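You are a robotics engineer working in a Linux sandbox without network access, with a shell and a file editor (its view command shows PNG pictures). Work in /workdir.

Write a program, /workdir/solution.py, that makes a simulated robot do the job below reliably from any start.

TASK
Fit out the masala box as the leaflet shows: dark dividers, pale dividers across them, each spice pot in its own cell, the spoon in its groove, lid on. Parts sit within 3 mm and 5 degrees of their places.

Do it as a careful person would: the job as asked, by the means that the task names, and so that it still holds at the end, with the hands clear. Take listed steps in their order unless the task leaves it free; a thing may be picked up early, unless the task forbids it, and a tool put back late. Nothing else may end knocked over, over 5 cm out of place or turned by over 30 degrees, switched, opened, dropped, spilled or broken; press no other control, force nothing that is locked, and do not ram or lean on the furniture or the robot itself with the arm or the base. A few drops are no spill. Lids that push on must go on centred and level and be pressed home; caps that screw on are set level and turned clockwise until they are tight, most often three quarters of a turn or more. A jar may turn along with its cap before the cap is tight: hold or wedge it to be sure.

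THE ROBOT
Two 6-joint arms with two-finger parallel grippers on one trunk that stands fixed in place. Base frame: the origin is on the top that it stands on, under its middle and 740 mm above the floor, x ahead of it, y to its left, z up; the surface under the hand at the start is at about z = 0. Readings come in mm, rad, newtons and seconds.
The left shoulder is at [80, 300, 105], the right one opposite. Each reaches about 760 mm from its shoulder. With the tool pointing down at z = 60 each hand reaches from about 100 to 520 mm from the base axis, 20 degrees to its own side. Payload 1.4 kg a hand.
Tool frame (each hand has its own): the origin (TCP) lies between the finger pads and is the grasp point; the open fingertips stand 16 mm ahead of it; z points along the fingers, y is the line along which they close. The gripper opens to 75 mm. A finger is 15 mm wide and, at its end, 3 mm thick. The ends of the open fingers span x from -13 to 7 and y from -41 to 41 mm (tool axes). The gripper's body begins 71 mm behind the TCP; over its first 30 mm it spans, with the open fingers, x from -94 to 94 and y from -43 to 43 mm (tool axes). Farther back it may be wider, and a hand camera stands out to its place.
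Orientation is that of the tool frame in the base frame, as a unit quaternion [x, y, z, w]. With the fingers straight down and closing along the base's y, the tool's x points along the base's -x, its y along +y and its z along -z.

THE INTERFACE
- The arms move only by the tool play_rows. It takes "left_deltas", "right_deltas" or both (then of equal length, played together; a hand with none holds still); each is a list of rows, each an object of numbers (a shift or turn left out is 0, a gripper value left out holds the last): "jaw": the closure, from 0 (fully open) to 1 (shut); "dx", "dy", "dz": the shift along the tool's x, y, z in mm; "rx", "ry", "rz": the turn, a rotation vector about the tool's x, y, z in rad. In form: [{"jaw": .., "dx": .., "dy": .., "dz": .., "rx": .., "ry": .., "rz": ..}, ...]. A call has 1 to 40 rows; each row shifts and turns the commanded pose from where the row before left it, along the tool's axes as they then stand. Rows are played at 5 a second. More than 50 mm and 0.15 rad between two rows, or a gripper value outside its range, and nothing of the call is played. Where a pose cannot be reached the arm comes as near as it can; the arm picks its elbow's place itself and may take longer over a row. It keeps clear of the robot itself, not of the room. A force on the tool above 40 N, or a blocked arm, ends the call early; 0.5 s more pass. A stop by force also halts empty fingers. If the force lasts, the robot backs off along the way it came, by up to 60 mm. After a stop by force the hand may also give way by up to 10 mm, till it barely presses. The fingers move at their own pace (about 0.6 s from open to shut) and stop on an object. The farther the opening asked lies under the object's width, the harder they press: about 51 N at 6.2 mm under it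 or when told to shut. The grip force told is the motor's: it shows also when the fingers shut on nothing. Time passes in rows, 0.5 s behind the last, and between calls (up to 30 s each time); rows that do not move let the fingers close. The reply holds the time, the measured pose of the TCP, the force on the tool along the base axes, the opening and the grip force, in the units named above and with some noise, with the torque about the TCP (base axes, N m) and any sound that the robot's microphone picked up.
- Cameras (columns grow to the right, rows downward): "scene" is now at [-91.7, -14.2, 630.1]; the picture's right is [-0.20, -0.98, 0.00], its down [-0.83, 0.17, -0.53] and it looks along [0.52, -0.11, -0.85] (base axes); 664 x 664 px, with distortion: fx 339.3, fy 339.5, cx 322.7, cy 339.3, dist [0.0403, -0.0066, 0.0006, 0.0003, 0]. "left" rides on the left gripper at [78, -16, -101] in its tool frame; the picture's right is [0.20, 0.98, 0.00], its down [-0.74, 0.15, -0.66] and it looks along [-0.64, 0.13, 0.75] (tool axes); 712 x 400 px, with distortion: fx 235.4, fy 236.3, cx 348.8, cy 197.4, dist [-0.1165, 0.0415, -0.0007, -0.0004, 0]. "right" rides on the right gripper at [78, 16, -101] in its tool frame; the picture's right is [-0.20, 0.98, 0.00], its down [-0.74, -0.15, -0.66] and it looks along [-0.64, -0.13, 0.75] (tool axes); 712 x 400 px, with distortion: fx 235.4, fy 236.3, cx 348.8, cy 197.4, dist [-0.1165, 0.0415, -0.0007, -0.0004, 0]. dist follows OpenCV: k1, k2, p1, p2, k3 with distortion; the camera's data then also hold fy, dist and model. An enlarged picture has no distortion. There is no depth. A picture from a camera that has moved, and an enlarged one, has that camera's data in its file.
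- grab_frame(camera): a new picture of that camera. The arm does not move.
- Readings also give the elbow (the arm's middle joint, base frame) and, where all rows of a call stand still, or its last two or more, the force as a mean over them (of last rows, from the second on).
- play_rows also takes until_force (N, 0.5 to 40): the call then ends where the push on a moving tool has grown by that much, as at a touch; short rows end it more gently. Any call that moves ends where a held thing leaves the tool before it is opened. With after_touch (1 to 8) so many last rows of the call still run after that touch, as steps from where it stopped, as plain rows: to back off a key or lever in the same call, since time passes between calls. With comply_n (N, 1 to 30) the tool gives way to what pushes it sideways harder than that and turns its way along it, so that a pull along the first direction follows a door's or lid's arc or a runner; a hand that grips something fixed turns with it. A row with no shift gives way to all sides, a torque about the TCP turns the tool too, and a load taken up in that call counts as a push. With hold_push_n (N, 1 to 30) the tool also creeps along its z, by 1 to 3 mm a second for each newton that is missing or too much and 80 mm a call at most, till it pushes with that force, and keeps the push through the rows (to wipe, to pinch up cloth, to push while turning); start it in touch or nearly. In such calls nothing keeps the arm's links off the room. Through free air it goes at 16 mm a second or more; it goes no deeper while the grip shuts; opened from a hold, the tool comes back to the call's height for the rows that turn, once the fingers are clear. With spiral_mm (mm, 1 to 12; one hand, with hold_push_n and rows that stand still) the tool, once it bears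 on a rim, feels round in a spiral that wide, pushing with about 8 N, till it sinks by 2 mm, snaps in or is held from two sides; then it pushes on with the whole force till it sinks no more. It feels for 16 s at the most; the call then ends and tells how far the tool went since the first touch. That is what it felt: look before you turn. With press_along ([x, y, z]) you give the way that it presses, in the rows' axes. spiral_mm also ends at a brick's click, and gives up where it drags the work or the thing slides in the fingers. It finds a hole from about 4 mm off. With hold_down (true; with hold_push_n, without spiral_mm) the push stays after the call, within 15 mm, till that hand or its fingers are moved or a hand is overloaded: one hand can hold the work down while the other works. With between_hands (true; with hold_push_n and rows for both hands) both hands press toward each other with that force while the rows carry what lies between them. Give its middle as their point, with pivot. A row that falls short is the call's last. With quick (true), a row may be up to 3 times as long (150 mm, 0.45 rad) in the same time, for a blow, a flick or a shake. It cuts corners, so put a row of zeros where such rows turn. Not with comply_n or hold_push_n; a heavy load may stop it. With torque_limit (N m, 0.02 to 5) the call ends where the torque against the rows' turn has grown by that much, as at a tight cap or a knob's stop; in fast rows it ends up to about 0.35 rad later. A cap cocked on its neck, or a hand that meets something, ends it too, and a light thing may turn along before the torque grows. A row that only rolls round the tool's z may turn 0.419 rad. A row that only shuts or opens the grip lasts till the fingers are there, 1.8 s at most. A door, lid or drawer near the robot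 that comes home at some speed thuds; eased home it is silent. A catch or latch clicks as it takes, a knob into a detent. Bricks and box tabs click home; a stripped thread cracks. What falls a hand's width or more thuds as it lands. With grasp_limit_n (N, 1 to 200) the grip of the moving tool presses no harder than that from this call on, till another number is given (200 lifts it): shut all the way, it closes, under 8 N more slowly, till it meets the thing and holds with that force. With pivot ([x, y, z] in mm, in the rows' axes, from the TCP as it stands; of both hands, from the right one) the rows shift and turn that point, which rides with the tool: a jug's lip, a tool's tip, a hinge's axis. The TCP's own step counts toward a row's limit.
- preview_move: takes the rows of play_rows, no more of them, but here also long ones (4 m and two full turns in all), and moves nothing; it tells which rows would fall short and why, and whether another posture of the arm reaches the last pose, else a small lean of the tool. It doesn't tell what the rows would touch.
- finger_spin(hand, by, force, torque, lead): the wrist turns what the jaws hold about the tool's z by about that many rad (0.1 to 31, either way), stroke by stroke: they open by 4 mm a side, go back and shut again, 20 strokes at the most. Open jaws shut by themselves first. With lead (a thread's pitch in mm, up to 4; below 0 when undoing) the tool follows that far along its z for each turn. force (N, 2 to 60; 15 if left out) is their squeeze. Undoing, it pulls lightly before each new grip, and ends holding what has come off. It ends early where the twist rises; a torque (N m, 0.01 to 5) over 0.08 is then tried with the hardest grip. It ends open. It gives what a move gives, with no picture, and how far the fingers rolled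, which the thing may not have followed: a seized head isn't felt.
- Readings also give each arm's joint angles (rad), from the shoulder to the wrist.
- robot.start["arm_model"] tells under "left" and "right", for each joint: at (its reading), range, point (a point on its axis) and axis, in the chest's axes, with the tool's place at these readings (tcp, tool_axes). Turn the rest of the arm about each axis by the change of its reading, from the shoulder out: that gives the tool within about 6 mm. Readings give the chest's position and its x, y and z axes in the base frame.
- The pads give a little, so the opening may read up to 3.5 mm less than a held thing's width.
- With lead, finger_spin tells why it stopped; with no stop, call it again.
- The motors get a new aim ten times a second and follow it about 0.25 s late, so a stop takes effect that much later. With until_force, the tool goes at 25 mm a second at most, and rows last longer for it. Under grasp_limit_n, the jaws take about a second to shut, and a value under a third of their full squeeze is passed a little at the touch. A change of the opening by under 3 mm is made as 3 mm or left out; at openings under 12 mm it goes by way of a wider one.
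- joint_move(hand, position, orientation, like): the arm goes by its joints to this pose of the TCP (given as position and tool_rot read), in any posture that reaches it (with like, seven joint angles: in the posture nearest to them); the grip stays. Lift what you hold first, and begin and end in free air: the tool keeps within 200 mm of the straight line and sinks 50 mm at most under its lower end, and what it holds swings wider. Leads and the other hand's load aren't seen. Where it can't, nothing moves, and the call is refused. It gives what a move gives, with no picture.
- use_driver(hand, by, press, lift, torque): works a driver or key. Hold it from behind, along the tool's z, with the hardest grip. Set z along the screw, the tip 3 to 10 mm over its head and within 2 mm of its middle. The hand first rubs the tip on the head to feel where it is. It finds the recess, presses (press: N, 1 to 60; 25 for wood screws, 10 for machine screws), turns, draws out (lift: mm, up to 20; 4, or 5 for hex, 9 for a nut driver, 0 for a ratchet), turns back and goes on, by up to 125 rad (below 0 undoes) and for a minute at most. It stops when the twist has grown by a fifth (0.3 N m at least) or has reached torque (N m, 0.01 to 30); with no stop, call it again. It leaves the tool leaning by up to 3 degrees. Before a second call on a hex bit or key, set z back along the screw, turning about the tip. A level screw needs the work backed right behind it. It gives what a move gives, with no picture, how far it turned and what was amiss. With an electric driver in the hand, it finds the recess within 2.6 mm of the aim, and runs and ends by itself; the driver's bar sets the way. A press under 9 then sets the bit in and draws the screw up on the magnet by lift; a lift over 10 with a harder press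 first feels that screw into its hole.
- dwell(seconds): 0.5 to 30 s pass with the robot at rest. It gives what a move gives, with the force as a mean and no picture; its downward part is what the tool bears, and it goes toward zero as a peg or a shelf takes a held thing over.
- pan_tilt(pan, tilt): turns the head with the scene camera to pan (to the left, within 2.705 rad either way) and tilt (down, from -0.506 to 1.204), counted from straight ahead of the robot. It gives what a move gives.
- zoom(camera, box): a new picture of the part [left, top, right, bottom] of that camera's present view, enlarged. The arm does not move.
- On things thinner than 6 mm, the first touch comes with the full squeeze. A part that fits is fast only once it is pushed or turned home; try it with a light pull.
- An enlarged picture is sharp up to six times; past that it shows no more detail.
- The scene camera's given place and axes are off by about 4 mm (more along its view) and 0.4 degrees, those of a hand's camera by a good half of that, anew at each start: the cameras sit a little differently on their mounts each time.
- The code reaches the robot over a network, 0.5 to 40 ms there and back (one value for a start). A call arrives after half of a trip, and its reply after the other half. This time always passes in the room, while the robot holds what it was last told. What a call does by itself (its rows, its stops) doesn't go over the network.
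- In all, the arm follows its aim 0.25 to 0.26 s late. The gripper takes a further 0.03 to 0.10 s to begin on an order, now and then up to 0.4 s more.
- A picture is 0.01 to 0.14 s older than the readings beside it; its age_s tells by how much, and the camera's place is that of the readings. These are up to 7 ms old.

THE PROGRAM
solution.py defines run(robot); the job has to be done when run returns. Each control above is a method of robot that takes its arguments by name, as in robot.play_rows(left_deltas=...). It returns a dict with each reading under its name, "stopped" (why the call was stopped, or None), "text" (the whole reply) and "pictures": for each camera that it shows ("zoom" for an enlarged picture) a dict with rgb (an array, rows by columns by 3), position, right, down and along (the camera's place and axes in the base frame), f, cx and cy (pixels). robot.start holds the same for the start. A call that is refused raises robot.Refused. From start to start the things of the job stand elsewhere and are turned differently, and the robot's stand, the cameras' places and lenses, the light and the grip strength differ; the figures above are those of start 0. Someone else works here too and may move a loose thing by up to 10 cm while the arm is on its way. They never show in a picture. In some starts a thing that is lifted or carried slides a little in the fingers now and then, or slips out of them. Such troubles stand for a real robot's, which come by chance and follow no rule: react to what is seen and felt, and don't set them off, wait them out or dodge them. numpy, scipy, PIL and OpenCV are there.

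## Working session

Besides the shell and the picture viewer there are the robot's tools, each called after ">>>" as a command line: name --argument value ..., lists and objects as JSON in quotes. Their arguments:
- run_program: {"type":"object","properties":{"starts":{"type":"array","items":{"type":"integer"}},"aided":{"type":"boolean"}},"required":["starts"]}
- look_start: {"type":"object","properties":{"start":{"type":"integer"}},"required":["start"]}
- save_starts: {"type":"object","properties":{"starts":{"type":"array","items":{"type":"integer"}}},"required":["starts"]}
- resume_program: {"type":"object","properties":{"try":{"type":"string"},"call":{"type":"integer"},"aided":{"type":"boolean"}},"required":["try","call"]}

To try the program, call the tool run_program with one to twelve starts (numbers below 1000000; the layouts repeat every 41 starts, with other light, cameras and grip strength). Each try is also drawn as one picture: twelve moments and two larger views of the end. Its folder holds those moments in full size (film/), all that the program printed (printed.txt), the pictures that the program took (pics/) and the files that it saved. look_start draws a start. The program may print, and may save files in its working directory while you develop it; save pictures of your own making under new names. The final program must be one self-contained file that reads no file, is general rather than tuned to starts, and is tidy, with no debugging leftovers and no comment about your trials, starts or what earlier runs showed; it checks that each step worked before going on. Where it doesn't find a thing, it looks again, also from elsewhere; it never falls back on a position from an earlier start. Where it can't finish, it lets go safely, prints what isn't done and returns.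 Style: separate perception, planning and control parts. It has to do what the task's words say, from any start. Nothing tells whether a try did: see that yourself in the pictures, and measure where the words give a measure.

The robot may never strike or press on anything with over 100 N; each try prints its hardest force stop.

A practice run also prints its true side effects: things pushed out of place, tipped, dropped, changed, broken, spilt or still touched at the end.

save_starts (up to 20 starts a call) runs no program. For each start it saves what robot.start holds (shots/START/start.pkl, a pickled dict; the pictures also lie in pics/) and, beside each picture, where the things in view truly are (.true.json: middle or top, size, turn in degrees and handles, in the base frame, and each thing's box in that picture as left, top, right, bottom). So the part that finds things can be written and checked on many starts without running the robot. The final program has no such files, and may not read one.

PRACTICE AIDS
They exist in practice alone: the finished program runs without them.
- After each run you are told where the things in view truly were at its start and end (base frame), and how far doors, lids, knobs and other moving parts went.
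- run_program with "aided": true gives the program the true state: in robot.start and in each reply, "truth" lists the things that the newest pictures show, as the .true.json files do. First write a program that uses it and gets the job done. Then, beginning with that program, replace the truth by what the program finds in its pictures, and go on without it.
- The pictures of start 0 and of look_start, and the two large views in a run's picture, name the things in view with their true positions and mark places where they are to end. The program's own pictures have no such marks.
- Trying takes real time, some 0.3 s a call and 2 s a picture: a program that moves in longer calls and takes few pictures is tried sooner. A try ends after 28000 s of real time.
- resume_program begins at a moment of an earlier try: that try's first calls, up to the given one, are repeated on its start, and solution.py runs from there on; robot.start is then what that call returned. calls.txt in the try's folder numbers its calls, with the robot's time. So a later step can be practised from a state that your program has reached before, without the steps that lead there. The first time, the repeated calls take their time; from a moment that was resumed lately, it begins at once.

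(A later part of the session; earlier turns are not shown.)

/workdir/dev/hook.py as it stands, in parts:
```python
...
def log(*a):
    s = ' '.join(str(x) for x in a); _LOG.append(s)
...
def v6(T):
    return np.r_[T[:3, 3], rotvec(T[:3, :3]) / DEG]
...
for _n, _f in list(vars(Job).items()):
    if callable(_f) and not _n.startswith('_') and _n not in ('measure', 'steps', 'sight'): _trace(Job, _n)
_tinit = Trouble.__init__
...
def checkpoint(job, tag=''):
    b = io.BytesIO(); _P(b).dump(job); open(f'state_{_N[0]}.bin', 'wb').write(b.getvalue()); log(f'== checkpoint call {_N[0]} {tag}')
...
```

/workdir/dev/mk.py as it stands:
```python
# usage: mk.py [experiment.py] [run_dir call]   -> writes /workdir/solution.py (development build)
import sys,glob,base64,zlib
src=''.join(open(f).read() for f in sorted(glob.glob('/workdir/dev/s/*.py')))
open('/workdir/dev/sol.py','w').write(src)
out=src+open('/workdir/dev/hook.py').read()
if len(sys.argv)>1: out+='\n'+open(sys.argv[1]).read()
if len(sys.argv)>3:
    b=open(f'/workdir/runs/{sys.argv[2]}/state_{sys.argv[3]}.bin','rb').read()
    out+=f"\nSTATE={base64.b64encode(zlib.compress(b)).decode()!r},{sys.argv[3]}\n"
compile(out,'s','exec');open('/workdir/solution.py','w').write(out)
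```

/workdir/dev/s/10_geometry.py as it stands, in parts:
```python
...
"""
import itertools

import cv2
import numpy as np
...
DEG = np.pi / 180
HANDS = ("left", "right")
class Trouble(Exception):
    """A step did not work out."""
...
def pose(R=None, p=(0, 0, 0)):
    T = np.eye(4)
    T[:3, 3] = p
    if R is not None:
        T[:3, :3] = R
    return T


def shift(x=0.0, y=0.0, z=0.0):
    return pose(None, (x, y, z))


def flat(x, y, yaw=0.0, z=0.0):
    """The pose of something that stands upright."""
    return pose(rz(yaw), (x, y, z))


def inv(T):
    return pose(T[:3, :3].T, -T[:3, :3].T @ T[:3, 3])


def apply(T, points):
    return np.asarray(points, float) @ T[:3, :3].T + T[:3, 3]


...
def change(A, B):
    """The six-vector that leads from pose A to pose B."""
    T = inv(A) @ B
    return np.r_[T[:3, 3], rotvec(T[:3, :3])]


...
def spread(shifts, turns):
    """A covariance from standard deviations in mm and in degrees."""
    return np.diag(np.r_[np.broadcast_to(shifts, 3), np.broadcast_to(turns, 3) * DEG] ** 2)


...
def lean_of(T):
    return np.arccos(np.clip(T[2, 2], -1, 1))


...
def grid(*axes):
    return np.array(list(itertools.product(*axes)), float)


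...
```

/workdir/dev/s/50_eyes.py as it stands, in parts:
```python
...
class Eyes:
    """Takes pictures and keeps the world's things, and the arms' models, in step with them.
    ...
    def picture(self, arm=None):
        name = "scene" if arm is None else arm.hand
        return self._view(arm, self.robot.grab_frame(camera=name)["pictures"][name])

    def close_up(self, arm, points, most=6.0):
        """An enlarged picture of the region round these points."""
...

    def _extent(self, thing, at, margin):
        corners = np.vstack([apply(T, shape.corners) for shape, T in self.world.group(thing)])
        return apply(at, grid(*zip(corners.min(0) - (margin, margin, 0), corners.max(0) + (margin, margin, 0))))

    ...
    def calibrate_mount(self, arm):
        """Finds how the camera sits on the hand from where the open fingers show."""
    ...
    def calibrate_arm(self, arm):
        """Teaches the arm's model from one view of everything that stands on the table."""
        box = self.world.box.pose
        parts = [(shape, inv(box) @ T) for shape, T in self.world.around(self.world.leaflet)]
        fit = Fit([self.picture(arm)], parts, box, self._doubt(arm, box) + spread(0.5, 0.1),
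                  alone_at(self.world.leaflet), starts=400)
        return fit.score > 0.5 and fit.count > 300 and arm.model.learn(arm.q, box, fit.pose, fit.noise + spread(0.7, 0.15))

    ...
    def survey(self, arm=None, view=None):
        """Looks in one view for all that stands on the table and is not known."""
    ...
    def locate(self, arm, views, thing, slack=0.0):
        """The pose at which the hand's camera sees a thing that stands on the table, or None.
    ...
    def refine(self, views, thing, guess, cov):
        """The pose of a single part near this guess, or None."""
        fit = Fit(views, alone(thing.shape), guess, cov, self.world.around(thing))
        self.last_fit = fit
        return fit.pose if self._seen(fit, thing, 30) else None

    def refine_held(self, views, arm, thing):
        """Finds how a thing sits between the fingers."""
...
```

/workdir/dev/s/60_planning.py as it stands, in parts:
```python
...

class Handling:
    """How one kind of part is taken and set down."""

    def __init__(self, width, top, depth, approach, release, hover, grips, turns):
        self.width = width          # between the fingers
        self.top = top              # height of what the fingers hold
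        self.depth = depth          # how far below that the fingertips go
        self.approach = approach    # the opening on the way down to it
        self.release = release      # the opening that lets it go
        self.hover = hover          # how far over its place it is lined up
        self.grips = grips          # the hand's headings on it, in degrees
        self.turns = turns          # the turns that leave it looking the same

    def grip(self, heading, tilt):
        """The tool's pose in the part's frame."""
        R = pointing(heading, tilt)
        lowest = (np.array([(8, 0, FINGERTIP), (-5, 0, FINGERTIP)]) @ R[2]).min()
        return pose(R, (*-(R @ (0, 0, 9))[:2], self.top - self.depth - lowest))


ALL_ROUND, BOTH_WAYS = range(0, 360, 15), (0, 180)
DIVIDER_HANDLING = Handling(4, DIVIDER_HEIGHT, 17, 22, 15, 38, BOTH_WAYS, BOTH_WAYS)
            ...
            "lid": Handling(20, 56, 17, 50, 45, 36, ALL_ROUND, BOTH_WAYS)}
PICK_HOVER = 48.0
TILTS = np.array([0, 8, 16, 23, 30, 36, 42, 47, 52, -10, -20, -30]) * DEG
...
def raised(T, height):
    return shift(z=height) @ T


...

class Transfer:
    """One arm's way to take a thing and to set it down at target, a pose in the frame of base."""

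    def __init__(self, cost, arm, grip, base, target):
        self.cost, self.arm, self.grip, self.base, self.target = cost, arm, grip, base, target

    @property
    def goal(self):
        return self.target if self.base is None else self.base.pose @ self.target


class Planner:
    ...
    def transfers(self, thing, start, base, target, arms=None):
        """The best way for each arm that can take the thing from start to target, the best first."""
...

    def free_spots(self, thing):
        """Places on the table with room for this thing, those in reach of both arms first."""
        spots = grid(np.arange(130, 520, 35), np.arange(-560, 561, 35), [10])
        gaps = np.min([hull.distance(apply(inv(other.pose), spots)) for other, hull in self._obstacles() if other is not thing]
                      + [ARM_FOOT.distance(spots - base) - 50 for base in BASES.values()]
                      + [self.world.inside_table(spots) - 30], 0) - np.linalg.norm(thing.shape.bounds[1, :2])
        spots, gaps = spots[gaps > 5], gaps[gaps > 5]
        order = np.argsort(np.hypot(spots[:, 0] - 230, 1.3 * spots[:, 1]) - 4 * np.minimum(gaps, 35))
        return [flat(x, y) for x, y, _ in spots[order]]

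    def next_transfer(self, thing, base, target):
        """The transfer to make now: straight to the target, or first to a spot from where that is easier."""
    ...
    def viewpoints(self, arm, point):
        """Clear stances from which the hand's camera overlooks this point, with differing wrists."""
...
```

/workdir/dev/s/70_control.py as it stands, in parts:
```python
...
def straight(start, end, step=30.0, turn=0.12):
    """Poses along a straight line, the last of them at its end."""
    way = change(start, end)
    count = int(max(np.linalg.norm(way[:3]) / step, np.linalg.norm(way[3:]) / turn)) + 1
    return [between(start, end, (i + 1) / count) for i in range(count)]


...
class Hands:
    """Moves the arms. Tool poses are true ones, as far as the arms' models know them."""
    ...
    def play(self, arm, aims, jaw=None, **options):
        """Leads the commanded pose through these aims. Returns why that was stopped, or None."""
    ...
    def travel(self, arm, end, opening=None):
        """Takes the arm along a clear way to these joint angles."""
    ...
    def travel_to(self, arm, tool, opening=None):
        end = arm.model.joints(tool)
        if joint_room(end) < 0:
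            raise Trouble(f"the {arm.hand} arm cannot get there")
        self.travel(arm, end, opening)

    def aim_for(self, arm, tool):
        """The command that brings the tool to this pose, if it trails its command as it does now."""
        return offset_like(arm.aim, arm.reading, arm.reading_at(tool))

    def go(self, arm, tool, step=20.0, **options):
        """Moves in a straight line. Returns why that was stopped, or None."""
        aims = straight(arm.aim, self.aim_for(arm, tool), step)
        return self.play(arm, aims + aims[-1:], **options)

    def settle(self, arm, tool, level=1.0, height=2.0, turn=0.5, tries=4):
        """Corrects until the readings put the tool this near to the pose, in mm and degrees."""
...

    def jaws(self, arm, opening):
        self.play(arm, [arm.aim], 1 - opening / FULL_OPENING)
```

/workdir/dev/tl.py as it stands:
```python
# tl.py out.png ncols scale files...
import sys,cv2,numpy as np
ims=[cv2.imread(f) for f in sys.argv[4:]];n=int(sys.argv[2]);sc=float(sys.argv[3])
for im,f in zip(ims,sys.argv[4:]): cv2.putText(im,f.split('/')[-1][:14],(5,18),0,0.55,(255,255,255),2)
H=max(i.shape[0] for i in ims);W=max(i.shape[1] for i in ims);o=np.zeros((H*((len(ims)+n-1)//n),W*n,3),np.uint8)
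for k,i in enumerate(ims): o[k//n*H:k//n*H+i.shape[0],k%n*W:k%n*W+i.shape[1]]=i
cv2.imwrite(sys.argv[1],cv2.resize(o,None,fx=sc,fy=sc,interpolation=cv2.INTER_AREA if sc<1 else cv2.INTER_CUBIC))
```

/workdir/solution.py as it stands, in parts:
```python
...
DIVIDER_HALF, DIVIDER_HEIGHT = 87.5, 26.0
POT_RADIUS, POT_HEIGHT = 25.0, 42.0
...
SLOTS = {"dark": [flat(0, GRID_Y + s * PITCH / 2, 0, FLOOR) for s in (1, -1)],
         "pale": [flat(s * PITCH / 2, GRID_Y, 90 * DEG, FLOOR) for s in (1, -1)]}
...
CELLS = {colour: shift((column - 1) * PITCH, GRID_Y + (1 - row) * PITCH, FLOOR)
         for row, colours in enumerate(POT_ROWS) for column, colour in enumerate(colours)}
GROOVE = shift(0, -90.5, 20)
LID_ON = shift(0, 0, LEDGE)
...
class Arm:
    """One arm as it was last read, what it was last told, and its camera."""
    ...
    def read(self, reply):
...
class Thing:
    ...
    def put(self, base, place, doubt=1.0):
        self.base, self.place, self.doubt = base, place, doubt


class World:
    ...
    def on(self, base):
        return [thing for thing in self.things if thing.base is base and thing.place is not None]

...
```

View /workdir/dev/a.png

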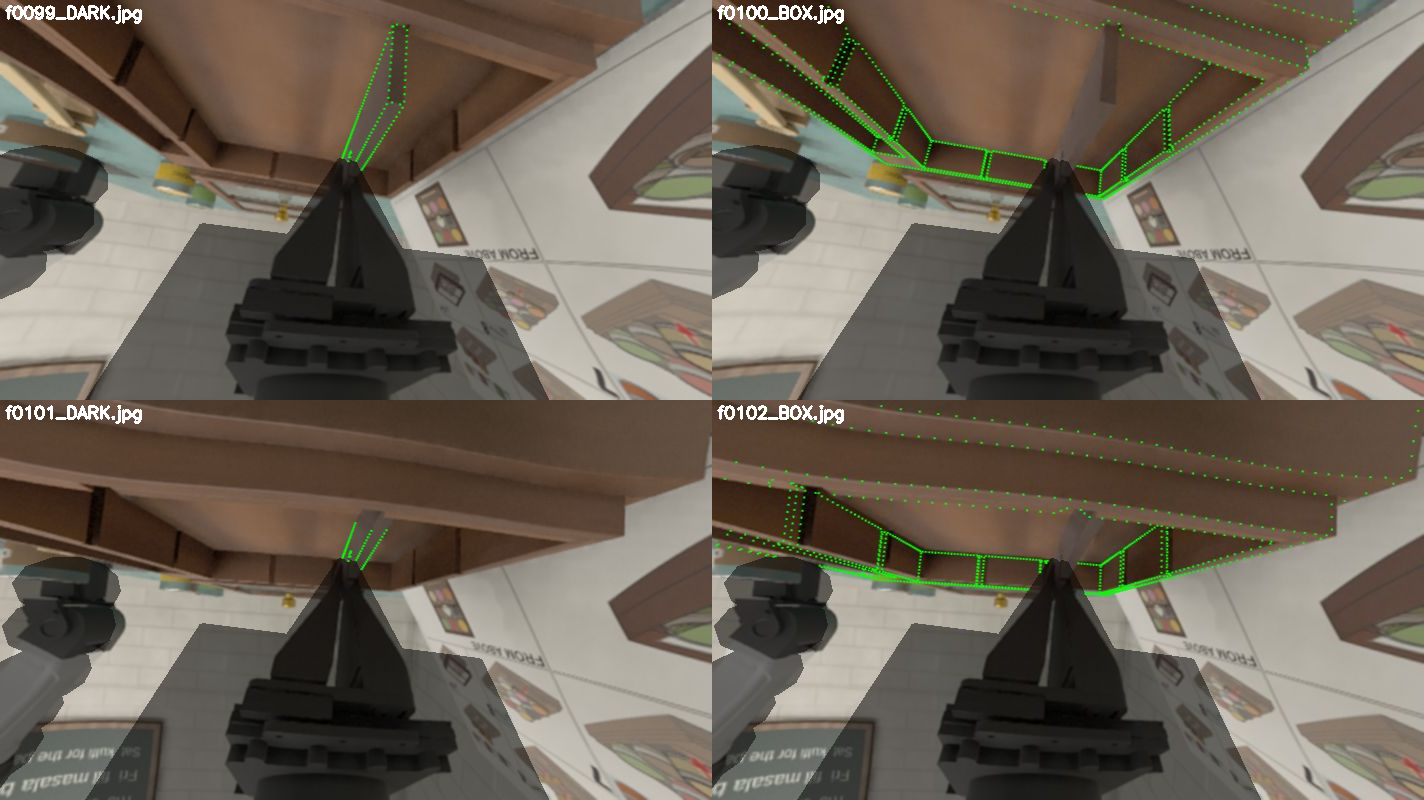

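```bash
cd /workdir/dev
python3 - <<'EOF'
p='s/60_planning.py';s=open(p).read()
a=s.index("class Handling:");b=s.index("    def grip(self")
s=s[:a]+'''@dataclass
class Handling:
    """How one kind of part is taken and set down."""

    width: float        # between the fingers
    top: float          # the height of what the fingers hold
    depth: float        # how far below that the fingertips go
    approach: float     # the opening on the way down to it
    release: float      # the opening that lets it go
    hover: float        # how far over its place it clears everything
    entry: float        # how far over its place it begins to go in
    play: float         # how well it is lined up before that
    seated: float       # how far over its place it may be let go
    grips: tuple        # the hand's headings on it, in degrees
    turns: tuple        # the turns that leave it looking the same

'''+s[b:]
a=s.index("ALL_ROUND, BOTH_WAYS");b=s.index("PICK_HOVER =")
s=s[:a]+'''ALL_ROUND, BOTH_WAYS = tuple(range(0, 360, 15)), (0, 180)
DIVIDER_HANDLING = Handling(4, DIVIDER_HEIGHT, 17, 22, 15, 38, 28, 0.7, 2.0, BOTH_WAYS, BOTH_WAYS)
HANDLING = {"dark": DIVIDER_HANDLING, "pale": DIVIDER_HANDLING,
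            "pot": Handling(50, POT_HEIGHT, 14, 75, 58, 50, 28, 1.2, 3.5, ALL_ROUND, ALL_ROUND),
            "spoon": Handling(9, 6, 7, 32, 15, 36, 14, 1.2, 5.0, BOTH_WAYS, (0,)),
            "lid": Handling(20, 56, 17, 50, 45, 36, 10, 0.8, 1.5, ALL_ROUND, BOTH_WAYS)}
'''+s[b:]
s=s.replace('''class Transfer:''','''def misfit(thing, at, place):
    """How far a thing's farthest point lies beside its place, and how high its highest foot stands over it."""
    off = inv(place) @ at
    if thing.kind == "pot":
        return np.hypot(*off[:2, 3]), off[2, 3] + POT_RADIUS * np.sin(lean_of(off))
    feet = grid(*thing.shape.bounds.T[:2], [0])
    moved = apply(off, feet) - feet
    return np.abs(moved[:, :2]).max(), moved[:, 2].max()


def in_place(thing, base, target):
    if thing.base is not base or not thing.known:
        return False
    for turn in HANDLING[thing.kind].turns:
        off = change(target @ flat(0, 0, turn * DEG), thing.place)
        if np.linalg.norm(off[:3]) < 3.2 and np.linalg.norm(off[3:5]) < 3 * DEG and abs(off[5]) < (8 if thing.kind == "pot" else 4) * DEG:
            return True
    return False


class Transfer:''')
s=s.replace('''    def free_spots(self''','''    def pairing(self, things, targets):
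        """Gives each of some things that are alike the target that suits it."""
        def cost(thing, target):
            options = self.transfers(thing, thing.pose, self.world.box, target)
            return options[0].cost if options else 1e3
        return min((list(zip(things, order)) for order in itertools.permutations(targets)),
                   key=lambda pairs: sum(cost(*pair) for pair in pairs))

    def free_spots(self''')
open(p,'w').write(s)
p='s/10_geometry.py';s=open(p).read()
s=s.replace("import itertools\n","import itertools\nfrom dataclasses import dataclass\n")
open(p,'w').write(s)
EOF
cat > s/80_job.py <<'EOF'


# ======================================================================================
# The job
# ======================================================================================

class Job:
    # Sideways offsets for one try after another at putting a thing in, in units of its play.
    NUDGES = ((0, 0), (0, 0), (0.8, 0), (-0.8, 0), (0, 0.8), (0, -0.8))

    def __init__(self, robot):
        self.robot, self.world = robot, World()
        self.arms = {hand: Arm(hand, robot.start) for hand in HANDS}
        self.eyes = Eyes(robot, self.arms, self.world)
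        self.planner = Planner(self.world, self.arms)
        self.hands = Hands(robot, self.arms, self.planner)

    # ---- getting to know the table ----

    def prepare(self):
        for arm in self.arms.values():
            self.eyes.calibrate_mount(arm)
        self.eyes.survey(view=self.eyes.first_view)
        self.park()
        self.find(self.world.things)

    def park(self):
        for arm in sorted(self.arms.values(), key=lambda arm: arm.pose[2, 3]):
            if not arm.parked:
                self.hands.travel(arm, arm.park)

    def find(self, things):
        if not all(thing.known for thing in things):
            self.park()
            self.eyes.survey()
        for thing in things:
            if not thing.known:
                raise Trouble(f"the {thing.name} is nowhere to be seen")

    def calibrate(self, arm):
        if not arm.calibrated:
            done = 0
            for q in self.planner.viewpoints(arm, self.world.box.pose[:3, 3]):
                self.hands.travel(arm, q)
                done += self.eyes.calibrate_arm(arm)
                if done == 3:
                    break
            arm.calibrated = True

    def sight(self, arm, stand, view=None, slack=0.0):
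        """Where the hand's camera sees a thing that stands on the table."""
        view = view or self.eyes.look(arm, stand)
        for more in (0, 4):
            seen = self.eyes.locate(arm, [view], stand, slack + more)
            if seen is not None:
                return seen
        stand.put(None, None)
        raise Trouble(f"the {stand.name} is not where it was")

    # ---- taking ----

    def take(self, thing, transfer):
        arm, how = transfer.arm, HANDLING[thing.kind]
        stand, place = (thing, np.eye(4)) if thing.base is None else (thing.base, thing.place)
        self.hands.travel_to(arm, raised(thing.pose @ transfer.grip, PICK_HOVER), how.approach)
        at = self.sight(arm, stand) @ place
        self.hands.go(arm, raised(at @ transfer.grip, how.depth + 10))
        at = self.sight(arm, stand) @ place
        self.hands.settle(arm, raised(at @ transfer.grip, how.depth + 10), 1.5, 6, 1.5)
        self.hands.go(arm, at @ transfer.grip, 10)
        if arm.pose[2, 3] - (at @ transfer.grip)[2, 3] > 8:
            raise Trouble(f"the fingers do not get down to the {thing.name}")
        self.hands.settle(arm, at @ transfer.grip, 1.5, 1.8, 1.5, 3)
        self.hands.jaws(arm, 0)
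        if abs(arm.opening - how.width + 1) > 3:
            raise Trouble(f"the fingers missed the {thing.name}")
        place = inv(arm.pose) @ at
        place[1, 3] = (inv(transfer.grip))[1, 3]
        thing.put(arm, place, 2.0)
        self.hands.go(arm, raised(arm.pose, PICK_HOVER), 12)
        self.check_grip(arm, thing)

    def check_grip(self, arm, thing):
        if arm.opening < 0.45 * HANDLING[thing.kind].width:
            thing.put(None, None)
            raise Trouble(f"the {thing.name} slipped out of the fingers")

    # ---- setting down ----

    def measure(self, thing, transfer, slack=0.0):
        """Finds how the thing sits in the hand; returns its place as the hand's camera sees that."""
        arm = transfer.arm
        self.check_grip(arm, thing)
        view = self.eyes.picture(arm)
        thing.doubt += slack
        self.eyes.refine_held([view], arm, thing)
        return self.sight(arm, transfer.base, view, slack) @ transfer.target

    def line_up(self, thing, transfer, offset, play, tries=4):
        """Holds the thing at this offset from its place; returns that place as the hand sees it."""
        for attempt in range(tries + 1):
            goal = self.measure(thing, transfer)
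            beside, over = misfit(thing, thing.pose, goal @ offset)
            level = lean_of(inv(goal) @ thing.pose) < (2 if thing.kind in ("pot", "spoon") else 0.8) * DEG
            if attempt == tries or beside < play and level and -2.5 < over < 6:
                return goal
            self.hands.go(transfer.arm, goal @ offset @ inv(thing.place))

    def sink(self, thing, transfer, home, height, limit):
        """Lowers the command to this height over home. Returns whether the thing came down under the limit."""
        arm = transfer.arm
        down = raised(home, height)
        self.hands.play(arm, straight(arm.aim, down, 3.5) + [down])
        for wiggles in (1, 2, 0):
            goal = self.measure(thing, transfer, 1.5)
            over = misfit(thing, thing.pose, goal)[1]
            log(f'   sink to {height}: over {over:.1f} limit {limit} off {v6(inv(goal) @ thing.pose)} F {arm.force}')
            if over < limit or not wiggles:
                return over < limit
            self.hands.wiggle(arm, thing.place, 1.2 * wiggles, 0 if thing.kind == "pot" else 0.6 * DEG * wiggles)

    def insert(self, thing, transfer):
        arm, how = transfer.arm, HANDLING[thing.kind]
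        if how.hover > how.entry + 12:
            goal = self.line_up(thing, transfer, shift(z=how.hover + 6), 3, 2)
            self.hands.go(arm, goal @ shift(z=how.entry + 5) @ inv(thing.place), 8)
        for nudge in self.NUDGES:
            x, y = np.multiply(nudge, how.play)
            goal = self.line_up(thing, transfer, shift(x, y, how.entry + 5), how.play)
            above = arm.aim
            home = self.hands.aim_for(arm, goal @ shift(x, y) @ inv(thing.place))
            if (self.sink(thing, transfer, home, how.entry - 10, how.entry - 3)
                    and self.sink(thing, transfer, home, -4, how.seated)):
                return
            self.hands.play(arm, straight(arm.aim, above, 6))
        raise Trouble(f"the {thing.name} does not go in")

    def set_down(self, thing, transfer):
        arm, how = transfer.arm, HANDLING[thing.kind]
        self.hands.travel_to(arm, raised(transfer.goal @ inv(thing.place), how.hover + 10))
        if transfer.base is None:
            self.hands.go(arm, raised(transfer.goal @ inv(thing.place), 12))
            self.hands.go(arm, raised(transfer.goal @ inv(thing.place), -3), 4)
        else:
            self.insert(thing, transfer)
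        self.hands.jaws(arm, how.release)
        thing.put(transfer.base, transfer.target, 3.0)
        self.hands.go(arm, raised(arm.pose, PICK_HOVER), 12)
        if transfer.base is not None:
            self.inspect(arm, thing)

    def inspect(self, arm, thing):
        """Measures how a thing has come to lie in the box."""
        view = self.eyes.picture(arm)
        box = self.sight(arm, self.world.box, view, 1.0)
        seen = self.eyes.refine([view], thing, box @ thing.place, spread(1.5, (1.5, 1.5, 0.01 if thing.kind == "pot" else 1.5)))
        if seen is None:
            raise Trouble(f"the {thing.name} does not show in its place")
        log(f'   inspect {thing.name} {v6(inv(box @ thing.place) @ seen)}')
        thing.put(self.world.box, inv(box) @ seen)

    def back_off(self):
        for arm in self.arms.values():
            if arm.pose[2, 3] < 100:
                held = self.world.on(arm)
                if not held and arm.opening < 12:
                    self.hands.jaws(arm, 22)
                self.hands.play(arm, straight(arm.aim, raised(arm.aim, 100 - arm.pose[2, 3]), 12))

    def bring(self, thing, target):
        box, transfer, troubles = self.world.box, None, 0
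        while not in_place(thing, box, target):
            try:
                self.find([box, thing])
                if not isinstance(thing.base, Arm):
                    transfer = self.planner.next_transfer(thing, box, target)
                    self.calibrate(transfer.arm)
                    self.take(thing, transfer)
                self.set_down(thing, transfer)
                troubles += 0.5
            except Trouble:
                troubles += 1
                self.back_off()
                if troubles > 3:
                    raise
            if troubles > 3:
                raise Trouble(f"the {thing.name} does not stay in its place")

    def steps(self):
        world = self.world
        for kind, slots in SLOTS.items():
            yield from self.planner.pairing([divider for divider in world.dividers if divider.kind == kind], slots)
        for colour, cell in CELLS.items():
            yield world.pots[colour], cell
        yield world.spoon, GROOVE
        yield world.lid, LID_ON


def run(robot):
    job = Job(robot)
    job.prepare()
    for thing, target in job.steps():
        checkpoint(job, thing.name)
        job.bring(thing, target)
    job.park()
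EOF
python3 - <<'EOF'
p='s/70_control.py';s=open(p).read()
s=s.replace('''    def jaws(self''','''    def wiggle(self, arm, place, radius, turn):
        """Circles what the hand holds at this place in it, twisting it to and fro, and comes back."""
        middle = arm.aim @ place
        path = [flat(radius * np.cos(a), radius * np.sin(a), turn * np.sin(0.6 * a)) for a in np.arange(1, 13) * np.pi / 3]
        self.play(arm, [middle @ step @ inv(place) for step in path] + [arm.aim])

    def jaws(self''')
open(p,'w').write(s)
p='s/50_eyes.py';s=open(p).read()
s=s.replace('''    def _extent(self''','''    def look(self, arm, thing):
        """A picture of a thing from the hand, enlarged if the thing is small."""
        if thing.kind in ("pot", "rest", "spoon"):
            return self.close_up(arm, self._extent(thing, thing.pose, 20))
        return self.picture(arm)

    def _extent(self''')
open(p,'w').write(s)
p='hook.py';s=open(p).read()
s=s.replace("('measure', 'steps', 'sight')","('measure', 'steps', 'sight', 'check_grip', 'sink', 'find', 'line_up')")
open(p,'w').write(s)
EOF
python3 mk.py
```

```text
(no output)
```

>>> run_program --starts '[8,0]' --aided true

```text
start 8: the program ran to its end; ended at 177 s after 171 calls; force stops 0; side effects: masala high1 is still touched; picture: runs/012_start8/film.png
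truly, at the start (base frame, mm): wooden masala box middle [428.0, -52.0, 17.0], turned -93.0 degrees; dark divider middle [429.0, 161.0, 19.0], turned -2.0 degrees; pale divider middle [427.0, 105.0, 19.0], turned -2.0 degrees; dark divider middle [428.0, 133.0, 19.0], turned -2.0 degrees; pale divider middle [426.0, 77.0, 19.0], turned -2.0 degrees; yellow turmeric pot middle [250.0, -260.0, 21.0], turned 113.0 degrees; red chilli pot middle [526.0, 243.0, 21.0], turned 79.0 degrees; green cardamom pot middle [231.0, -383.0, 21.0], turned -96.0 degrees; black mustard pot middle [269.0, 420.0, 21.0], turned -159.0 degrees; white salt pot middle [408.0, 385.0, 21.0], turned 4.0 degrees; brown cumin pot middle [149.0, -192.0, 21.0], turned -122.0 degrees; orange mace pot middle [417.0, 217.0, 21.0], turned -2.0 degrees; pink rose petal pot middle [125.0, 99.0, 21.0], turned -112.0 degrees; beige sesame pot middle [269.0, 126.0, 21.0], turned 12.0 degrees; little wooden spice spoon middle [247.0, -96.0, 16.0], turned -124.0 degrees; glazed masala box lid middle [405.0, -294.0, 28.0], turned -4.0 degrees
truly, at the end (base frame, mm): wooden masala box middle [429.0, -51.0, 17.0], turned -92.0 degrees; dark divider middle [474.0, -52.0, 19.0], turned -92.0 degrees; pale divider middle [439.0, -70.0, 49.0], turned -1.0 degrees; dark divider middle [416.0, -50.0, 19.0], turned -91.0 degrees; pale divider middle [426.0, 81.0, 19.0], turned -2.0 degrees; yellow turmeric pot middle [250.0, -260.0, 21.0], turned 113.0 degrees; red chilli pot middle [526.0, 243.0, 21.0], turned 79.0 degrees; green cardamom pot middle [231.0, -383.0, 21.0], turned -96.0 degrees; black mustard pot middle [269.0, 420.0, 21.0], turned -159.0 degrees; white salt pot middle [408.0, 385.0, 21.0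], turned 4.0 degrees; brown cumin pot middle [149.0, -192.0, 21.0], turned -122.0 degrees; orange mace pot middle [417.0, 217.0, 21.0], turned -2.0 degrees; pink rose petal pot middle [125.0, 99.0, 21.0], turned -112.0 degrees; beige sesame pot middle [269.0, 126.0, 21.0], turned 12.0 degrees; little wooden spice spoon middle [247.0, -96.0, 16.0], turned -124.0 degrees; glazed masala box lid middle [405.0, -294.0, 28.0], turned -4.0 degrees
Traceback (most recent call last):
  File "solution.py", line 1780, in run
    try: globals().get('experiment', _run)(r)
         ~~~~~~~~~~~~~~~~~~~~~~~~~~~~~~~~~^^^
  File "solution.py", line 1692, in run
    job.bring(thing, target)
    ~~~~~~~~~^^^^^^^^^^^^^^^
  File "solution.py", line 1752, in g
    return f(s, *a, **k)
  File "solution.py", line 1667, in bring
    self.set_down(thing, transfer)
    ~~~~~~~~~~~~~^^^^^^^^^^^^^^^^^
  File "solution.py", line 1752, in g
    return f(s, *a, **k)
  File "solution.py", line 1628, in set_down
    self.hands.travel_to(arm, raised(transfer.goal @ inv(thing.place), how.hover + 10))
    ~~~~~~~~~~~~~~~~~~~~^^^^^^^^^^^^^^^^^^^^^^^^^^^^^^^^^^^^^^^^^^^^^^^^^^^^^^^^^^^^^^^
  File "solution.py", line 1458, in travel_to
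    raise Trouble(f"the {arm.hand} arm cannot get there")
<run_path>.Trouble: the left arm cannot get there

calls 171 real 264s

start 0: the program ran to its end; ended at 314 s after 314 calls; force stops 0; side effects: masala high1 is still touched; picture: runs/012_start0/film.png
truly, at the start (base frame, mm): wooden masala box middle [369.0, -158.0, 17.0], turned -91.0 degrees; dark divider middle [441.0, 98.0, 19.0], turned 9.0 degrees; pale divider middle [450.0, 43.0, 19.0], turned 9.0 degrees; dark divider middle [446.0, 70.0, 19.0], turned 9.0 degrees; pale divider middle [455.0, 15.0, 19.0], turned 9.0 degrees; yellow turmeric pot middle [104.0, -153.0, 21.0], turned 123.0 degrees; red chilli pot middle [203.0, 40.0, 21.0], turned -93.0 degrees; green cardamom pot middle [149.0, -452.0, 21.0], turned 129.0 degrees; black mustard pot middle [619.0, 171.0, 21.0], turned 142.0 degrees; white salt pot middle [305.0, 198.0, 21.0], turned 161.0 degrees; brown cumin pot middle [205.0, -313.0, 21.0], turned 161.0 degrees; orange mace pot middle [343.0, 339.0, 21.0], turned 31.0 degrees; pink rose petal pot middle [86.0, 122.0, 21.0], turned 58.0 degrees; beige sesame pot middle [290.0, 99.0, 21.0], turned 94.0 degrees; little wooden spice spoon middle [193.0, -209.0, 16.0], turned -70.0 degrees; glazed masala box lid middle [427.0, -430.0, 28.0], turned 15.0 degrees
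truly, at the end (base frame, mm): wooden masala box middle [371.0, -159.0, 17.0], turned -90.0 degrees; dark divider middle [359.0, -158.0, 19.0], turned -90.0 degrees; pale divider middle [388.0, -189.0, 57.0], turned 0.0 degrees; dark divider middle [416.0, -159.0, 19.0], turned 90.0 degrees; pale divider middle [454.0, 15.0, 19.0], turned 9.0 degrees; yellow turmeric pot middle [104.0, -153.0, 21.0], turned 123.0 degrees; red chilli pot middle [203.0, 40.0, 21.0], turned -93.0 degrees; green cardamom pot middle [149.0, -452.0, 21.0], turned 129.0 degrees; black mustard pot middle [619.0, 171.0, 21.0], turned 142.0 degrees; white salt pot middle [305.0, 198.0, 21.0], turned 161.0 degrees; brown cumin pot middle [205.0, -313.0, 21.0], turned 161.0 degrees; orange mace pot middle [343.0, 339.0, 21.0], turned 31.0 degrees; pink rose petal pot middle [86.0, 122.0, 21.0], turned 58.0 degrees; beige sesame pot middle [290.0, 99.0, 21.0], turned 94.0 degrees; little wooden spice spoon middle [193.0, -209.0, 16.0], turned -70.0 degrees; glazed masala box lid middle [427.0, -430.0, 28.0], turned 15.0 degrees
Traceback (most recent call last):
  File "solution.py", line 1780, in run
    try: globals().get('experiment', _run)(r)
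         ~~~~~~~~~~~~~~~~~~~~~~~~~~~~~~~~~^^^
  File "solution.py", line 1692, in run
    job.bring(thing, target)
    ~~~~~~~~~^^^^^^^^^^^^^^^
  File "solution.py", line 1752, in g
    return f(s, *a, **k)
  File "solution.py", line 1667, in bring
    self.set_down(thing, transfer)
    ~~~~~~~~~~~~~^^^^^^^^^^^^^^^^^
  File "solution.py", line 1752, in g
    return f(s, *a, **k)
  File "solution.py", line 1628, in set_down
    self.hands.travel_to(arm, raised(transfer.goal @ inv(thing.place), how.hover + 10))
    ~~~~~~~~~~~~~~~~~~~~^^^^^^^^^^^^^^^^^^^^^^^^^^^^^^^^^^^^^^^^^^^^^^^^^^^^^^^^^^^^^^^
  File "solution.py", line 1458, in travel_to
    raise Trouble(f"the {arm.hand} arm cannot get there")
<run_path>.Trouble: the right arm cannot get there

calls 314 real 488s
```

```bash
cd /workdir/runs; for r in 012_start8 012_start0; do grep -E '^(>>|!!|==|   sink|   inspect)' $r/log.txt | cut -c1-150 | head -48; done; awk '/== checkpoint.*pale/{f=1} f' 012_start8/log.txt | grep -E 'fit' | head -24 | cut -c1-150
```

```text
>> prepare 
>> park 
>> park 
== checkpoint call 29 dark divider
>> bring dark divider 
>> calibrate left
>> take dark divider [left tilt 36 cost 9.6]
>> set_down dark divider [left tilt 36 cost 9.6]
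>> insert dark divider [left tilt 36 cost 9.6]
   sink to 18: over 19.7 limit 25 off [ 1.5 -0.6 19.6 -0.  -0.1 -0.2] F [ 1.9 -0.5  0.2]
   sink to -4: over 0.4 limit 2.0 off [ 1.2  0.7 -0.1  0.1 -0.3 -0.2] F [ 3.5 -2.   1.7]
>> inspect left dark divider
   inspect dark divider [ 0.3 -0.1  0.3 -0.7  0.   0.2]
== checkpoint call 55 dark divider
>> bring dark divider 
>> calibrate left
>> take dark divider [left tilt 16 cost 2.7]
>> set_down dark divider [left tilt 16 cost 2.7]
>> insert dark divider [left tilt 16 cost 2.7]
   sink to 18: over 27.6 limit 25 off [ 1.4  0.2 26.6  0.5 -0.7 -0.2] F [ 2.6 -1.9  3.4]
   sink to 18: over 19.4 limit 25 off [-0.3  0.1 19.1 -0.2 -0.2  0. ] F [-11.4  10.1  -4.4]
   sink to -4: over 0.7 limit 2.0 off [-0.5 -0.4 -0.4 -0.4  0.7  0.1] F [ 4.8 -5.1  3.2]
>> inspect left dark divider
   inspect dark divider [-0.4 -0.4 -0.  -0.3 -0.1 -0.1]
== checkpoint call 82 pale divider
>> bring pale divider 
>> calibrate left
>> take pale divider [left tilt 30 cost 4.5]
>> set_down pale divider [left tilt 30 cost 4.5]
>> insert pale divider [left tilt 30 cost 4.5]
   sink to 18: over 16.2 limit 25 off [-0.9 -0.7 15.5  0.4  0.5 -0.1] F [ 0.2 -1.9  0.4]
   sink to -4: over 2.9 limit 2.0 off [-0.  -0.8  2.2  0.4 -0.4 -0.1] F [  9.3 -11.5   4.8]
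   sink to -4: over 2.7 limit 2.0 off [-0.6 -1.   2.4  0.3 -0.1 -0.2] F [-8.7 10.3 -0.7]
   sink to -4: over 2.9 limit 2.0 off [-0.9 -1.   2.9  0.2  0.  -0.2] F [ 2.1 -3.1  2.7]
   sink to 18: over 32.8 limit 25 off [ 4.3 -2.  30.5 -0.8 -1.5  0.3] F [ 1.1 -2.4  4.3]
   sink to 18: over 33.4 limit 25 off [ 6.  -2.8 30.1 -0.8 -2.1  0.3] F [ 2.3 -3.8  3.8]
   sink to 18: over 33.8 limit 25 off [ 7.  -3.8 30.  -1.4 -2.5  0.6] F [ 4.1 -5.1  5.2]
   sink to 18: over 19.4 limit 25 off [-0.3 -0.5 19.4 -0.   0.  -0.3] F [-1.5  1.3 -0.5]
   sink to -4: over 5.4 limit 2.0 off [ 0.1 -0.6  4.8 -0.1 -0.4 -0.2] F [ 4.9 -5.6  3.6]
   sink to -4: over 4.5 limit 2.0 off [-0.4 -0.9  4.4 -0.5 -0.1  0. ] F [ 0.4 -0.7  1.6]
   sink to -4: over 4.7 limit 2.0 off [-1.5 -0.5  4.3 -0.2 -0.3 -0.1] F [ 10.1 -12.    4.7]
   sink to 18: over 14.1 limit 25 off [-0.8 -0.7 13.7  0.4 -0.2 -0.1] F [ 4.  -4.6  0.3]
   sink to -4: over 6.1 limit 2.0 off [-0.5 -0.9  4.4  0.  -1.1 -0. ] F [ 2.2 -3.2  3.3]
   sink to -4: over 5.5 limit 2.0 off [-0.9 -0.9  4.3  0.  -0.8  0.1] F [ 3.5 -4.2  2.6]
   sink to -4: over 5.0 limit 2.0 off [-1.1 -0.9  4.1 -0.  -0.6  0. ] F [  9.2 -13.3   4.1]
!! TROUBLE the left arm cannot reach that far
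>> back_off 
>> set_down pale divider [left tilt 30 cost 4.5]
>> prepare 
>> park 
== checkpoint call 23 dark divider
>> bring dark divider 
>> calibrate left
>> take dark divider [left tilt 30 cost 4.4]
>> set_down dark divider [left tilt 30 cost 4.4]
>> insert dark divider [left tilt 30 cost 4.4]
   sink to 18: over 13.8 limit 25 off [ 0.3 -0.4 13.4 -0.1  0.2 -0.1] F [ 2.5 -4.8  0.1]
   sink to -4: over -0.2 limit 2.0 off [ 1.4  0.3 -0.4 -0.1 -0.1 -0.2] F [ 5.3 -8.6  4.2]
>> inspect left dark divider
   inspect dark divider [0.3 0.2 0.4 0.3 0.3 0.2]
== checkpoint call 57 dark divider
>> bring dark divider 
>> calibrate right
>> take dark divider [right tilt 30 cost 4.8]
>> set_down dark divider [right tilt 30 cost 4.8]
>> insert dark divider [right tilt 30 cost 4.8]
   sink to 18: over 29.3 limit 25 off [ 0.8 -1.9 28.3 -0.4 -0.7  0.1] F [ 4.7 -0.6  6.4]
   sink to 18: over 29.7 limit 25 off [ 1.6 -2.5 28.3 -0.7 -0.9 -0.1] F [ 1.6 -1.2  4.8]
   sink to 18: over 28.5 limit 25 off [ 1.9 -1.5 27.9 -0.7 -0.4  0.6] F [ 6.1 -0.3  7.7]
   sink to 18: over 29.3 limit 25 off [ 1.2 -2.4 28.3 -0.6 -0.6  0. ] F [ 4.9 -1.   7.2]
   sink to 18: over 29.8 limit 25 off [ 1.5 -2.9 28.4 -1.2 -0.9 -0.2] F [ 0.5 -0.4  5.2]
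   sink to 18: over 29.8 limit 25 off [ 1.9 -4.6 28.5 -1.6 -0.9 -0.2] F [1.  0.6 5.2]
   sink to 18: over 20.5 limit 25 off [ 0.9 -0.4 20.4 -0.1 -0.1  0.2] F [ 0.8 -0.5  1.6]
   sink to -4: over 1.6 limit 2.0 off [ 0.5 -0.6  1.  -0.4  0.3 -0.1] F [ 2.1 -0.3  2.5]
>> inspect right dark divider
   inspect dark divider [ 0.1 -0.4  0.4 -0.5  0.  -0.2]
== checkpoint call 122 pale divider
>> bring pale divider 
>> calibrate right
>> take pale divider [right tilt 23 cost 3.0]
>> set_down pale divider [right tilt 23 cost 3.0]
>> insert pale divider [right tilt 23 cost 3.0]
   sink to 18: over 31.0 limit 25 off [ 6.4  0.1 27.   0.3 -2.6 -0.1] F [-0.5 -0.7  3.8]
   sink to 18: over 31.0 limit 25 off [ 6.5 -0.3 27.   0.1 -2.6  0.1] F [-0.1 -0.2  1.4]
   sink to 18: over 31.4 limit 25 off [ 7.9 -0.  26.3  0.2 -3.3 -0.1] F [2.2 0.2 2.7]
   sink to 18: over 32.0 limit 25 off [ 6.2  1.5 28.5  0.5 -2.3  0. ] F [-4.   0.5  3.6]
   sink to 18: over 32.5 limit 25 off [ 7.5  1.7 27.3  0.6 -3.3 -0. ] F [-2.4 -0.8  2.1]
   sink to 18: over 34.0 limit 25 off [ 8.6  1.  27.4  0.7 -4.3 -0.2] F [1.5 0.7 2.4]
   sink to 18: over 33.4 limit 25 off [ 8.3  1.7 25.8  0.4 -5.   0.3] F [-4.4 -1.1  4.3]
   sink to 18: over 34.5 limit 25 off [ 8.8  1.9 22.2  0.2 -8.   0. ] F [4.1 0.9 6.5]
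   sink to 18: over 35.8 limit 25 off [ 9.1  1.6 22.2  0.5 -8.9  0.2] F [-5.2 -1.8  1.7]
   sink to 18: over 33.1 limit 25 off [-0.5 -0.  28.3  0.1 -3.2 -0.2] F [-1.9  0.7  6.3]
   sink to 18: over 22.2 limit 25 off [-0.8  0.4 16.7  0.2 -3.6  0. ] F [-0.8 -0.2 -1.2]
   sink to -4: over 7.0 limit 2.0 off [-0.6  0.3  4.7  0.2 -1.5  0.2] F [-1.4 -0.7  5.5]
   sink to -4: over 7.7 limit 2.0 off [-1.1  0.4  5.3  0.1 -1.6  0.2] F [-3.  -1.   4.2]
   sink to -4: over 8.2 limit 2.0 off [-1.4  0.5  5.7  0.1 -1.7  0.2] F [-8.4 -2.2  3.4]
   fit65 RACK+2 sc=0.57 n=900 moved=[-0.   1.   1.   0.2 -0.1  0.3] at=[425.3 125.5   1.   -0.9   0.2]
   fit66 RACK+2 sc=0.63 n=900 moved=[1.  0.1 0.3 0.2 0.  0. ] at=[426.3 125.5   0.3  -0.9   0.2]
   fit67 PALE sc=0.85 n=141 moved=[-2.1 -0.3 -0.7 -0.2 -0.5 -0.3] at=[441.5 -81.5  55.2  -2.8   1. ]
   fit68 BOX+2 sc=0.58 n=1133 moved=[ 2.1 -1.1  1.1  0.3 -0.2  0. ] at=[425.2 -53.1   1.1 -92.6   0.4]
   fit69 PALE sc=0.85 n=141 moved=[ 0.1 -0.1  0.2 -0.  -0.2 -0. ] at=[439.6 -80.5  38.5  -2.8   0.5]
   fit70 BOX+2 sc=0.59 n=1092 moved=[ 0.2 -0.4  1.6  0.1 -0.1  0. ] at=[424.9 -52.9   1.6 -92.6   0.2]
   fit71 PALE sc=0.85 n=141 moved=[ 0.  -0.1  0.2 -0.  -0.1 -0. ] at=[439.  -81.4  38.4  -2.5   0.2]
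   fit72 BOX+2 sc=0.61 n=1138 moved=[-0.1  0.1  1.2  0.1 -0.1  0.1] at=[425.1 -52.7   1.2 -92.5   0.2]
   fit73 PALE sc=0.85 n=141 moved=[-0.  -0.   0.1 -0.  -0.1 -0. ] at=[440.3 -83.   43.3  -2.5   0.7]
   fit74 BOX+2 sc=0.59 n=1126 moved=[ 0.   0.1  1.   0.2 -0.1  0. ] at=[425.2 -52.7   1.  -92.5   0.2]
   fit75 PALE sc=0.85 n=141 moved=[ 0.  -0.   0.1  0.  -0.1 -0. ] at=[439.9 -82.7  42.1  -2.5   0.5]
   fit76 BOX+2 sc=0.58 n=1131 moved=[-0.1  0.   1.   0.2 -0.1 -0. ] at=[425.2 -52.5   1.  -92.5   0.2]
   fit77 PALE sc=0.89 n=117 moved=[ 0.   0.   0.1  0.1 -0.  -0. ] at=[439.3 -82.7  22.7  -2.5   0.4]
   fit78 BOX+2 sc=0.60 n=1026 moved=[-0.1  0.3  1.2  0.2 -0.   0.1] at=[425.6 -52.4   1.2 -92.4   0.2]
   fit79 PALE sc=0.87 n=80 moved=[-0.2  0.1  0.   0.2 -0.2  0.2] at=[439.6 -83.4   9.3  -2.5   0.8]
   fit80 BOX+2 sc=0.62 n=994 moved=[ 0.7 -0.6  1.   0.2 -0.  -0.1] at=[425.  -53.    1.  -92.5   0.2]
   fit81 PALE sc=0.85 n=79 moved=[-0.5  0.   0.3  0.1  0.2  0. ] at=[440.9 -82.4   8.5  -2.2   0.3]
   fit82 BOX+2 sc=0.62 n=994 moved=[-1.2  1.5  0.   0.1 -0.   0.4] at=[426.6 -51.8   0.  -92.1   0.1]
   fit83 PALE sc=0.93 n=80 moved=[-0.3  0.   0.1  0.1  0.2  0. ] at=[440.1 -83.5   9.2  -2.3   0.2]
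   fit84 BOX+2 sc=0.61 n=996 moved=[ 1.2 -0.4  0.2  0.2 -0.1 -0. ] at=[426.1 -53.    0.2 -92.1   0.2]
   fit85 PALE sc=0.83 n=139 moved=[ 0.6 -0.2  0.  -0.3 -0.4 -0.1] at=[439.3 -82.8  41.8  -2.4   0.4]
   fit86 BOX+2 sc=0.60 n=1133 moved=[-0.1 -0.5  0.4  0.   0.  -0.1] at=[425.6 -52.8   0.4 -92.2   0. ]
   fit87 PALE sc=0.81 n=138 moved=[ 0.3 -0.1 -0.1 -0.1 -0.6 -0. ] at=[440.4 -83.8  37.7  -2.5   0.5]
   fit88 BOX+2 sc=0.60 n=1130 moved=[-0.7  1.1  0.9  0.1 -0.  -0. ] at=[426.7 -52.2   0.9 -92.2   0.1]
```

```bash
cd /workdir/runs/012_start8; python3 -c "
import pickle,numpy as np
R=pickle.load(open('rec.pkl','rb'))
for n,name,k,r in R:
    if 98<=n<=135:
        if name=='grab_frame': print(n,[(t['centre'],t['yaw'],t['tilt'],t['foot_top_z']) for t in r['truth'] if 'divider' in t['name'] and t['centre'][1]<0][:],[t['centre'] for t in r['truth'] if 'wooden masala' in t['name']])
        elif name=='play_rows': print(n,len(k['left_deltas']),r['left_position'],r['left_ft_force'],r['left_ft_torque'])
" | cut -c1-250 | head -24; python3 /workdir/dev/tl.py /workdir/dev/a.png 2 1 f0079* f0080* f0083* f0084*
```

```text
98 2 [437.3, -95.8, 80.4] [-1.7, 1.5, -0.5] [-0.01, -0.06, -0.01]
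99 [([474.0, -56.0, 19.0], -93.0, 0, [6.0, 32.0]), ([444.0, -83.0, 53.0], -3.0, 0, [40.0, 67.0]), ([415.0, -52.0, 19.0], -93.0, 0, [6.0, 32.0])] [[428.0, -53.0, 17.0]]
100 2 [436.9, -95.6, 79.2] [1.4, -0.7, 0.3] [0.03, -0.07, 0.02]
101 [([474.0, -56.0, 19.0], -93.0, 0, [6.0, 32.0]), ([443.0, -83.0, 52.0], -3.0, 0, [38.0, 66.0]), ([415.0, -52.0, 19.0], -93.0, 0, [6.0, 32.0])] [[428.0, -53.0, 17.0]]
102 6 [436.7, -95.9, 59.6] [0.2, -1.9, 0.4] [0.02, 0.01, 0.03]
103 [([473.0, -56.0, 19.0], -93.0, 0, [6.0, 32.0]), ([442.0, -83.0, 32.0], -3.0, 1, [17.0, 47.0]), ([415.0, -52.0, 19.0], -93.0, 0, [6.0, 32.0])] [[428.0, -53.0, 17.0]]
104 8 [436.8, -96.8, 46.3] [9.3, -11.5, 4.8] [0.18, 0.3, -0.04]
105 [([473.0, -56.0, 19.0], -93.0, 0, [6.0, 32.0]), ([443.0, -83.0, 19.0], -3.0, 0, [6.0, 32.0]), ([415.0, -52.0, 19.0], -93.0, 0, [6.0, 32.0])] [[428.0, -53.0, 17.0]]
106 13 [438.7, -95.6, 45.3] [-8.7, 10.3, -0.7] [0.04, -0.15, -0.03]
107 [([474.0, -56.0, 19.0], -93.0, 0, [6.0, 32.0]), ([444.0, -84.0, 19.0], -3.0, 0, [6.0, 32.0]), ([415.0, -53.0, 19.0], -93.0, 0, [6.0, 32.0])] [[428.0, -53.0, 17.0]]
108 13 [438.2, -96.7, 45.9] [2.1, -3.1, 2.7] [0.07, -0.07, -0.02]
109 [([474.0, -56.0, 19.0], -93.0, 0, [6.0, 32.0]), ([444.0, -84.0, 19.0], -3.0, 0, [6.0, 33.0]), ([416.0, -53.0, 19.0], -93.0, 0, [6.0, 32.0])] [[429.0, -54.0, 17.0]]
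110 7 [436.9, -95.9, 78.4] [-10.5, 13.8, -4.7] [-0.05, -0.09, 0.02]
111 [([474.0, -56.0, 19.0], -93.0, 0, [6.0, 32.0]), ([443.0, -83.0, 52.0], -3.0, 1, [38.0, 66.0]), ([416.0, -53.0, 19.0], -93.0, 0, [6.0, 32.0])] [[429.0, -54.0, 17.0]]
112 2 [437.9, -96.7, 74.6] [1.8, -2.9, 0.5] [0.06, 0.02, -0.04]
113 [([474.0, -56.0, 19.0], -93.0, 0, [6.0, 32.0]), ([443.0, -85.0, 47.0], -3.0, 0, [34.0, 61.0]), ([416.0, -53.0, 19.0], -93.0, 0, [6.0, 32.0])] [[429.0, -54.0, 17.0]]
114 2 [438.5, -94.6, 73.4] [-8.7, 7.8, -2.8] [-0.01, -0.12, 0.01]
115 [([474.0, -56.0, 19.0], -93.0, 0, [6.0, 32.0]), ([442.0, -84.0, 47.0], -3.0, 1, [33.0, 61.0]), ([416.0, -53.0, 19.0], -93.0, 0, [6.0, 32.0])] [[429.0, -54.0, 17.0]]
116 2 [439.5, -95.2, 81.8] [-2.6, 2.6, -0.1] [0.01, -0.02, -0.01]
117 [([474.0, -56.0, 19.0], -93.0, 0, [6.0, 32.0]), ([444.0, -84.0, 55.0], -3.0, 1, [41.0, 69.0]), ([416.0, -53.0, 19.0], -93.0, 0, [6.0, 32.0])] [[429.0, -54.0, 17.0]]
118 2 [439.7, -92.7, 75.7] [-0.2, -1.1, 1.2] [0.02, -0.01, -0.04]
119 [([474.0, -56.0, 19.0], -93.0, 0, [6.0, 32.0]), ([443.0, -82.0, 49.0], -2.0, 1, [34.0, 64.0]), ([416.0, -53.0, 19.0], -93.0, 0, [6.0, 32.0])] [[429.0, -54.0, 17.0]]
120 6 [443.2, -95.7, 73.0] [1.1, -2.4, 4.3] [0.06, -0.06, -0.01]
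121 [([474.0, -56.0, 19.0], -93.0, 0, [6.0, 32.0]), ([448.0, -85.0, 47.0], -2.0, 1, [33.0, 60.0]), ([416.0, -53.0, 19.0], -93.0, 0, [6.0, 32.0])] [[429.0, -54.0, 17.0]]
```

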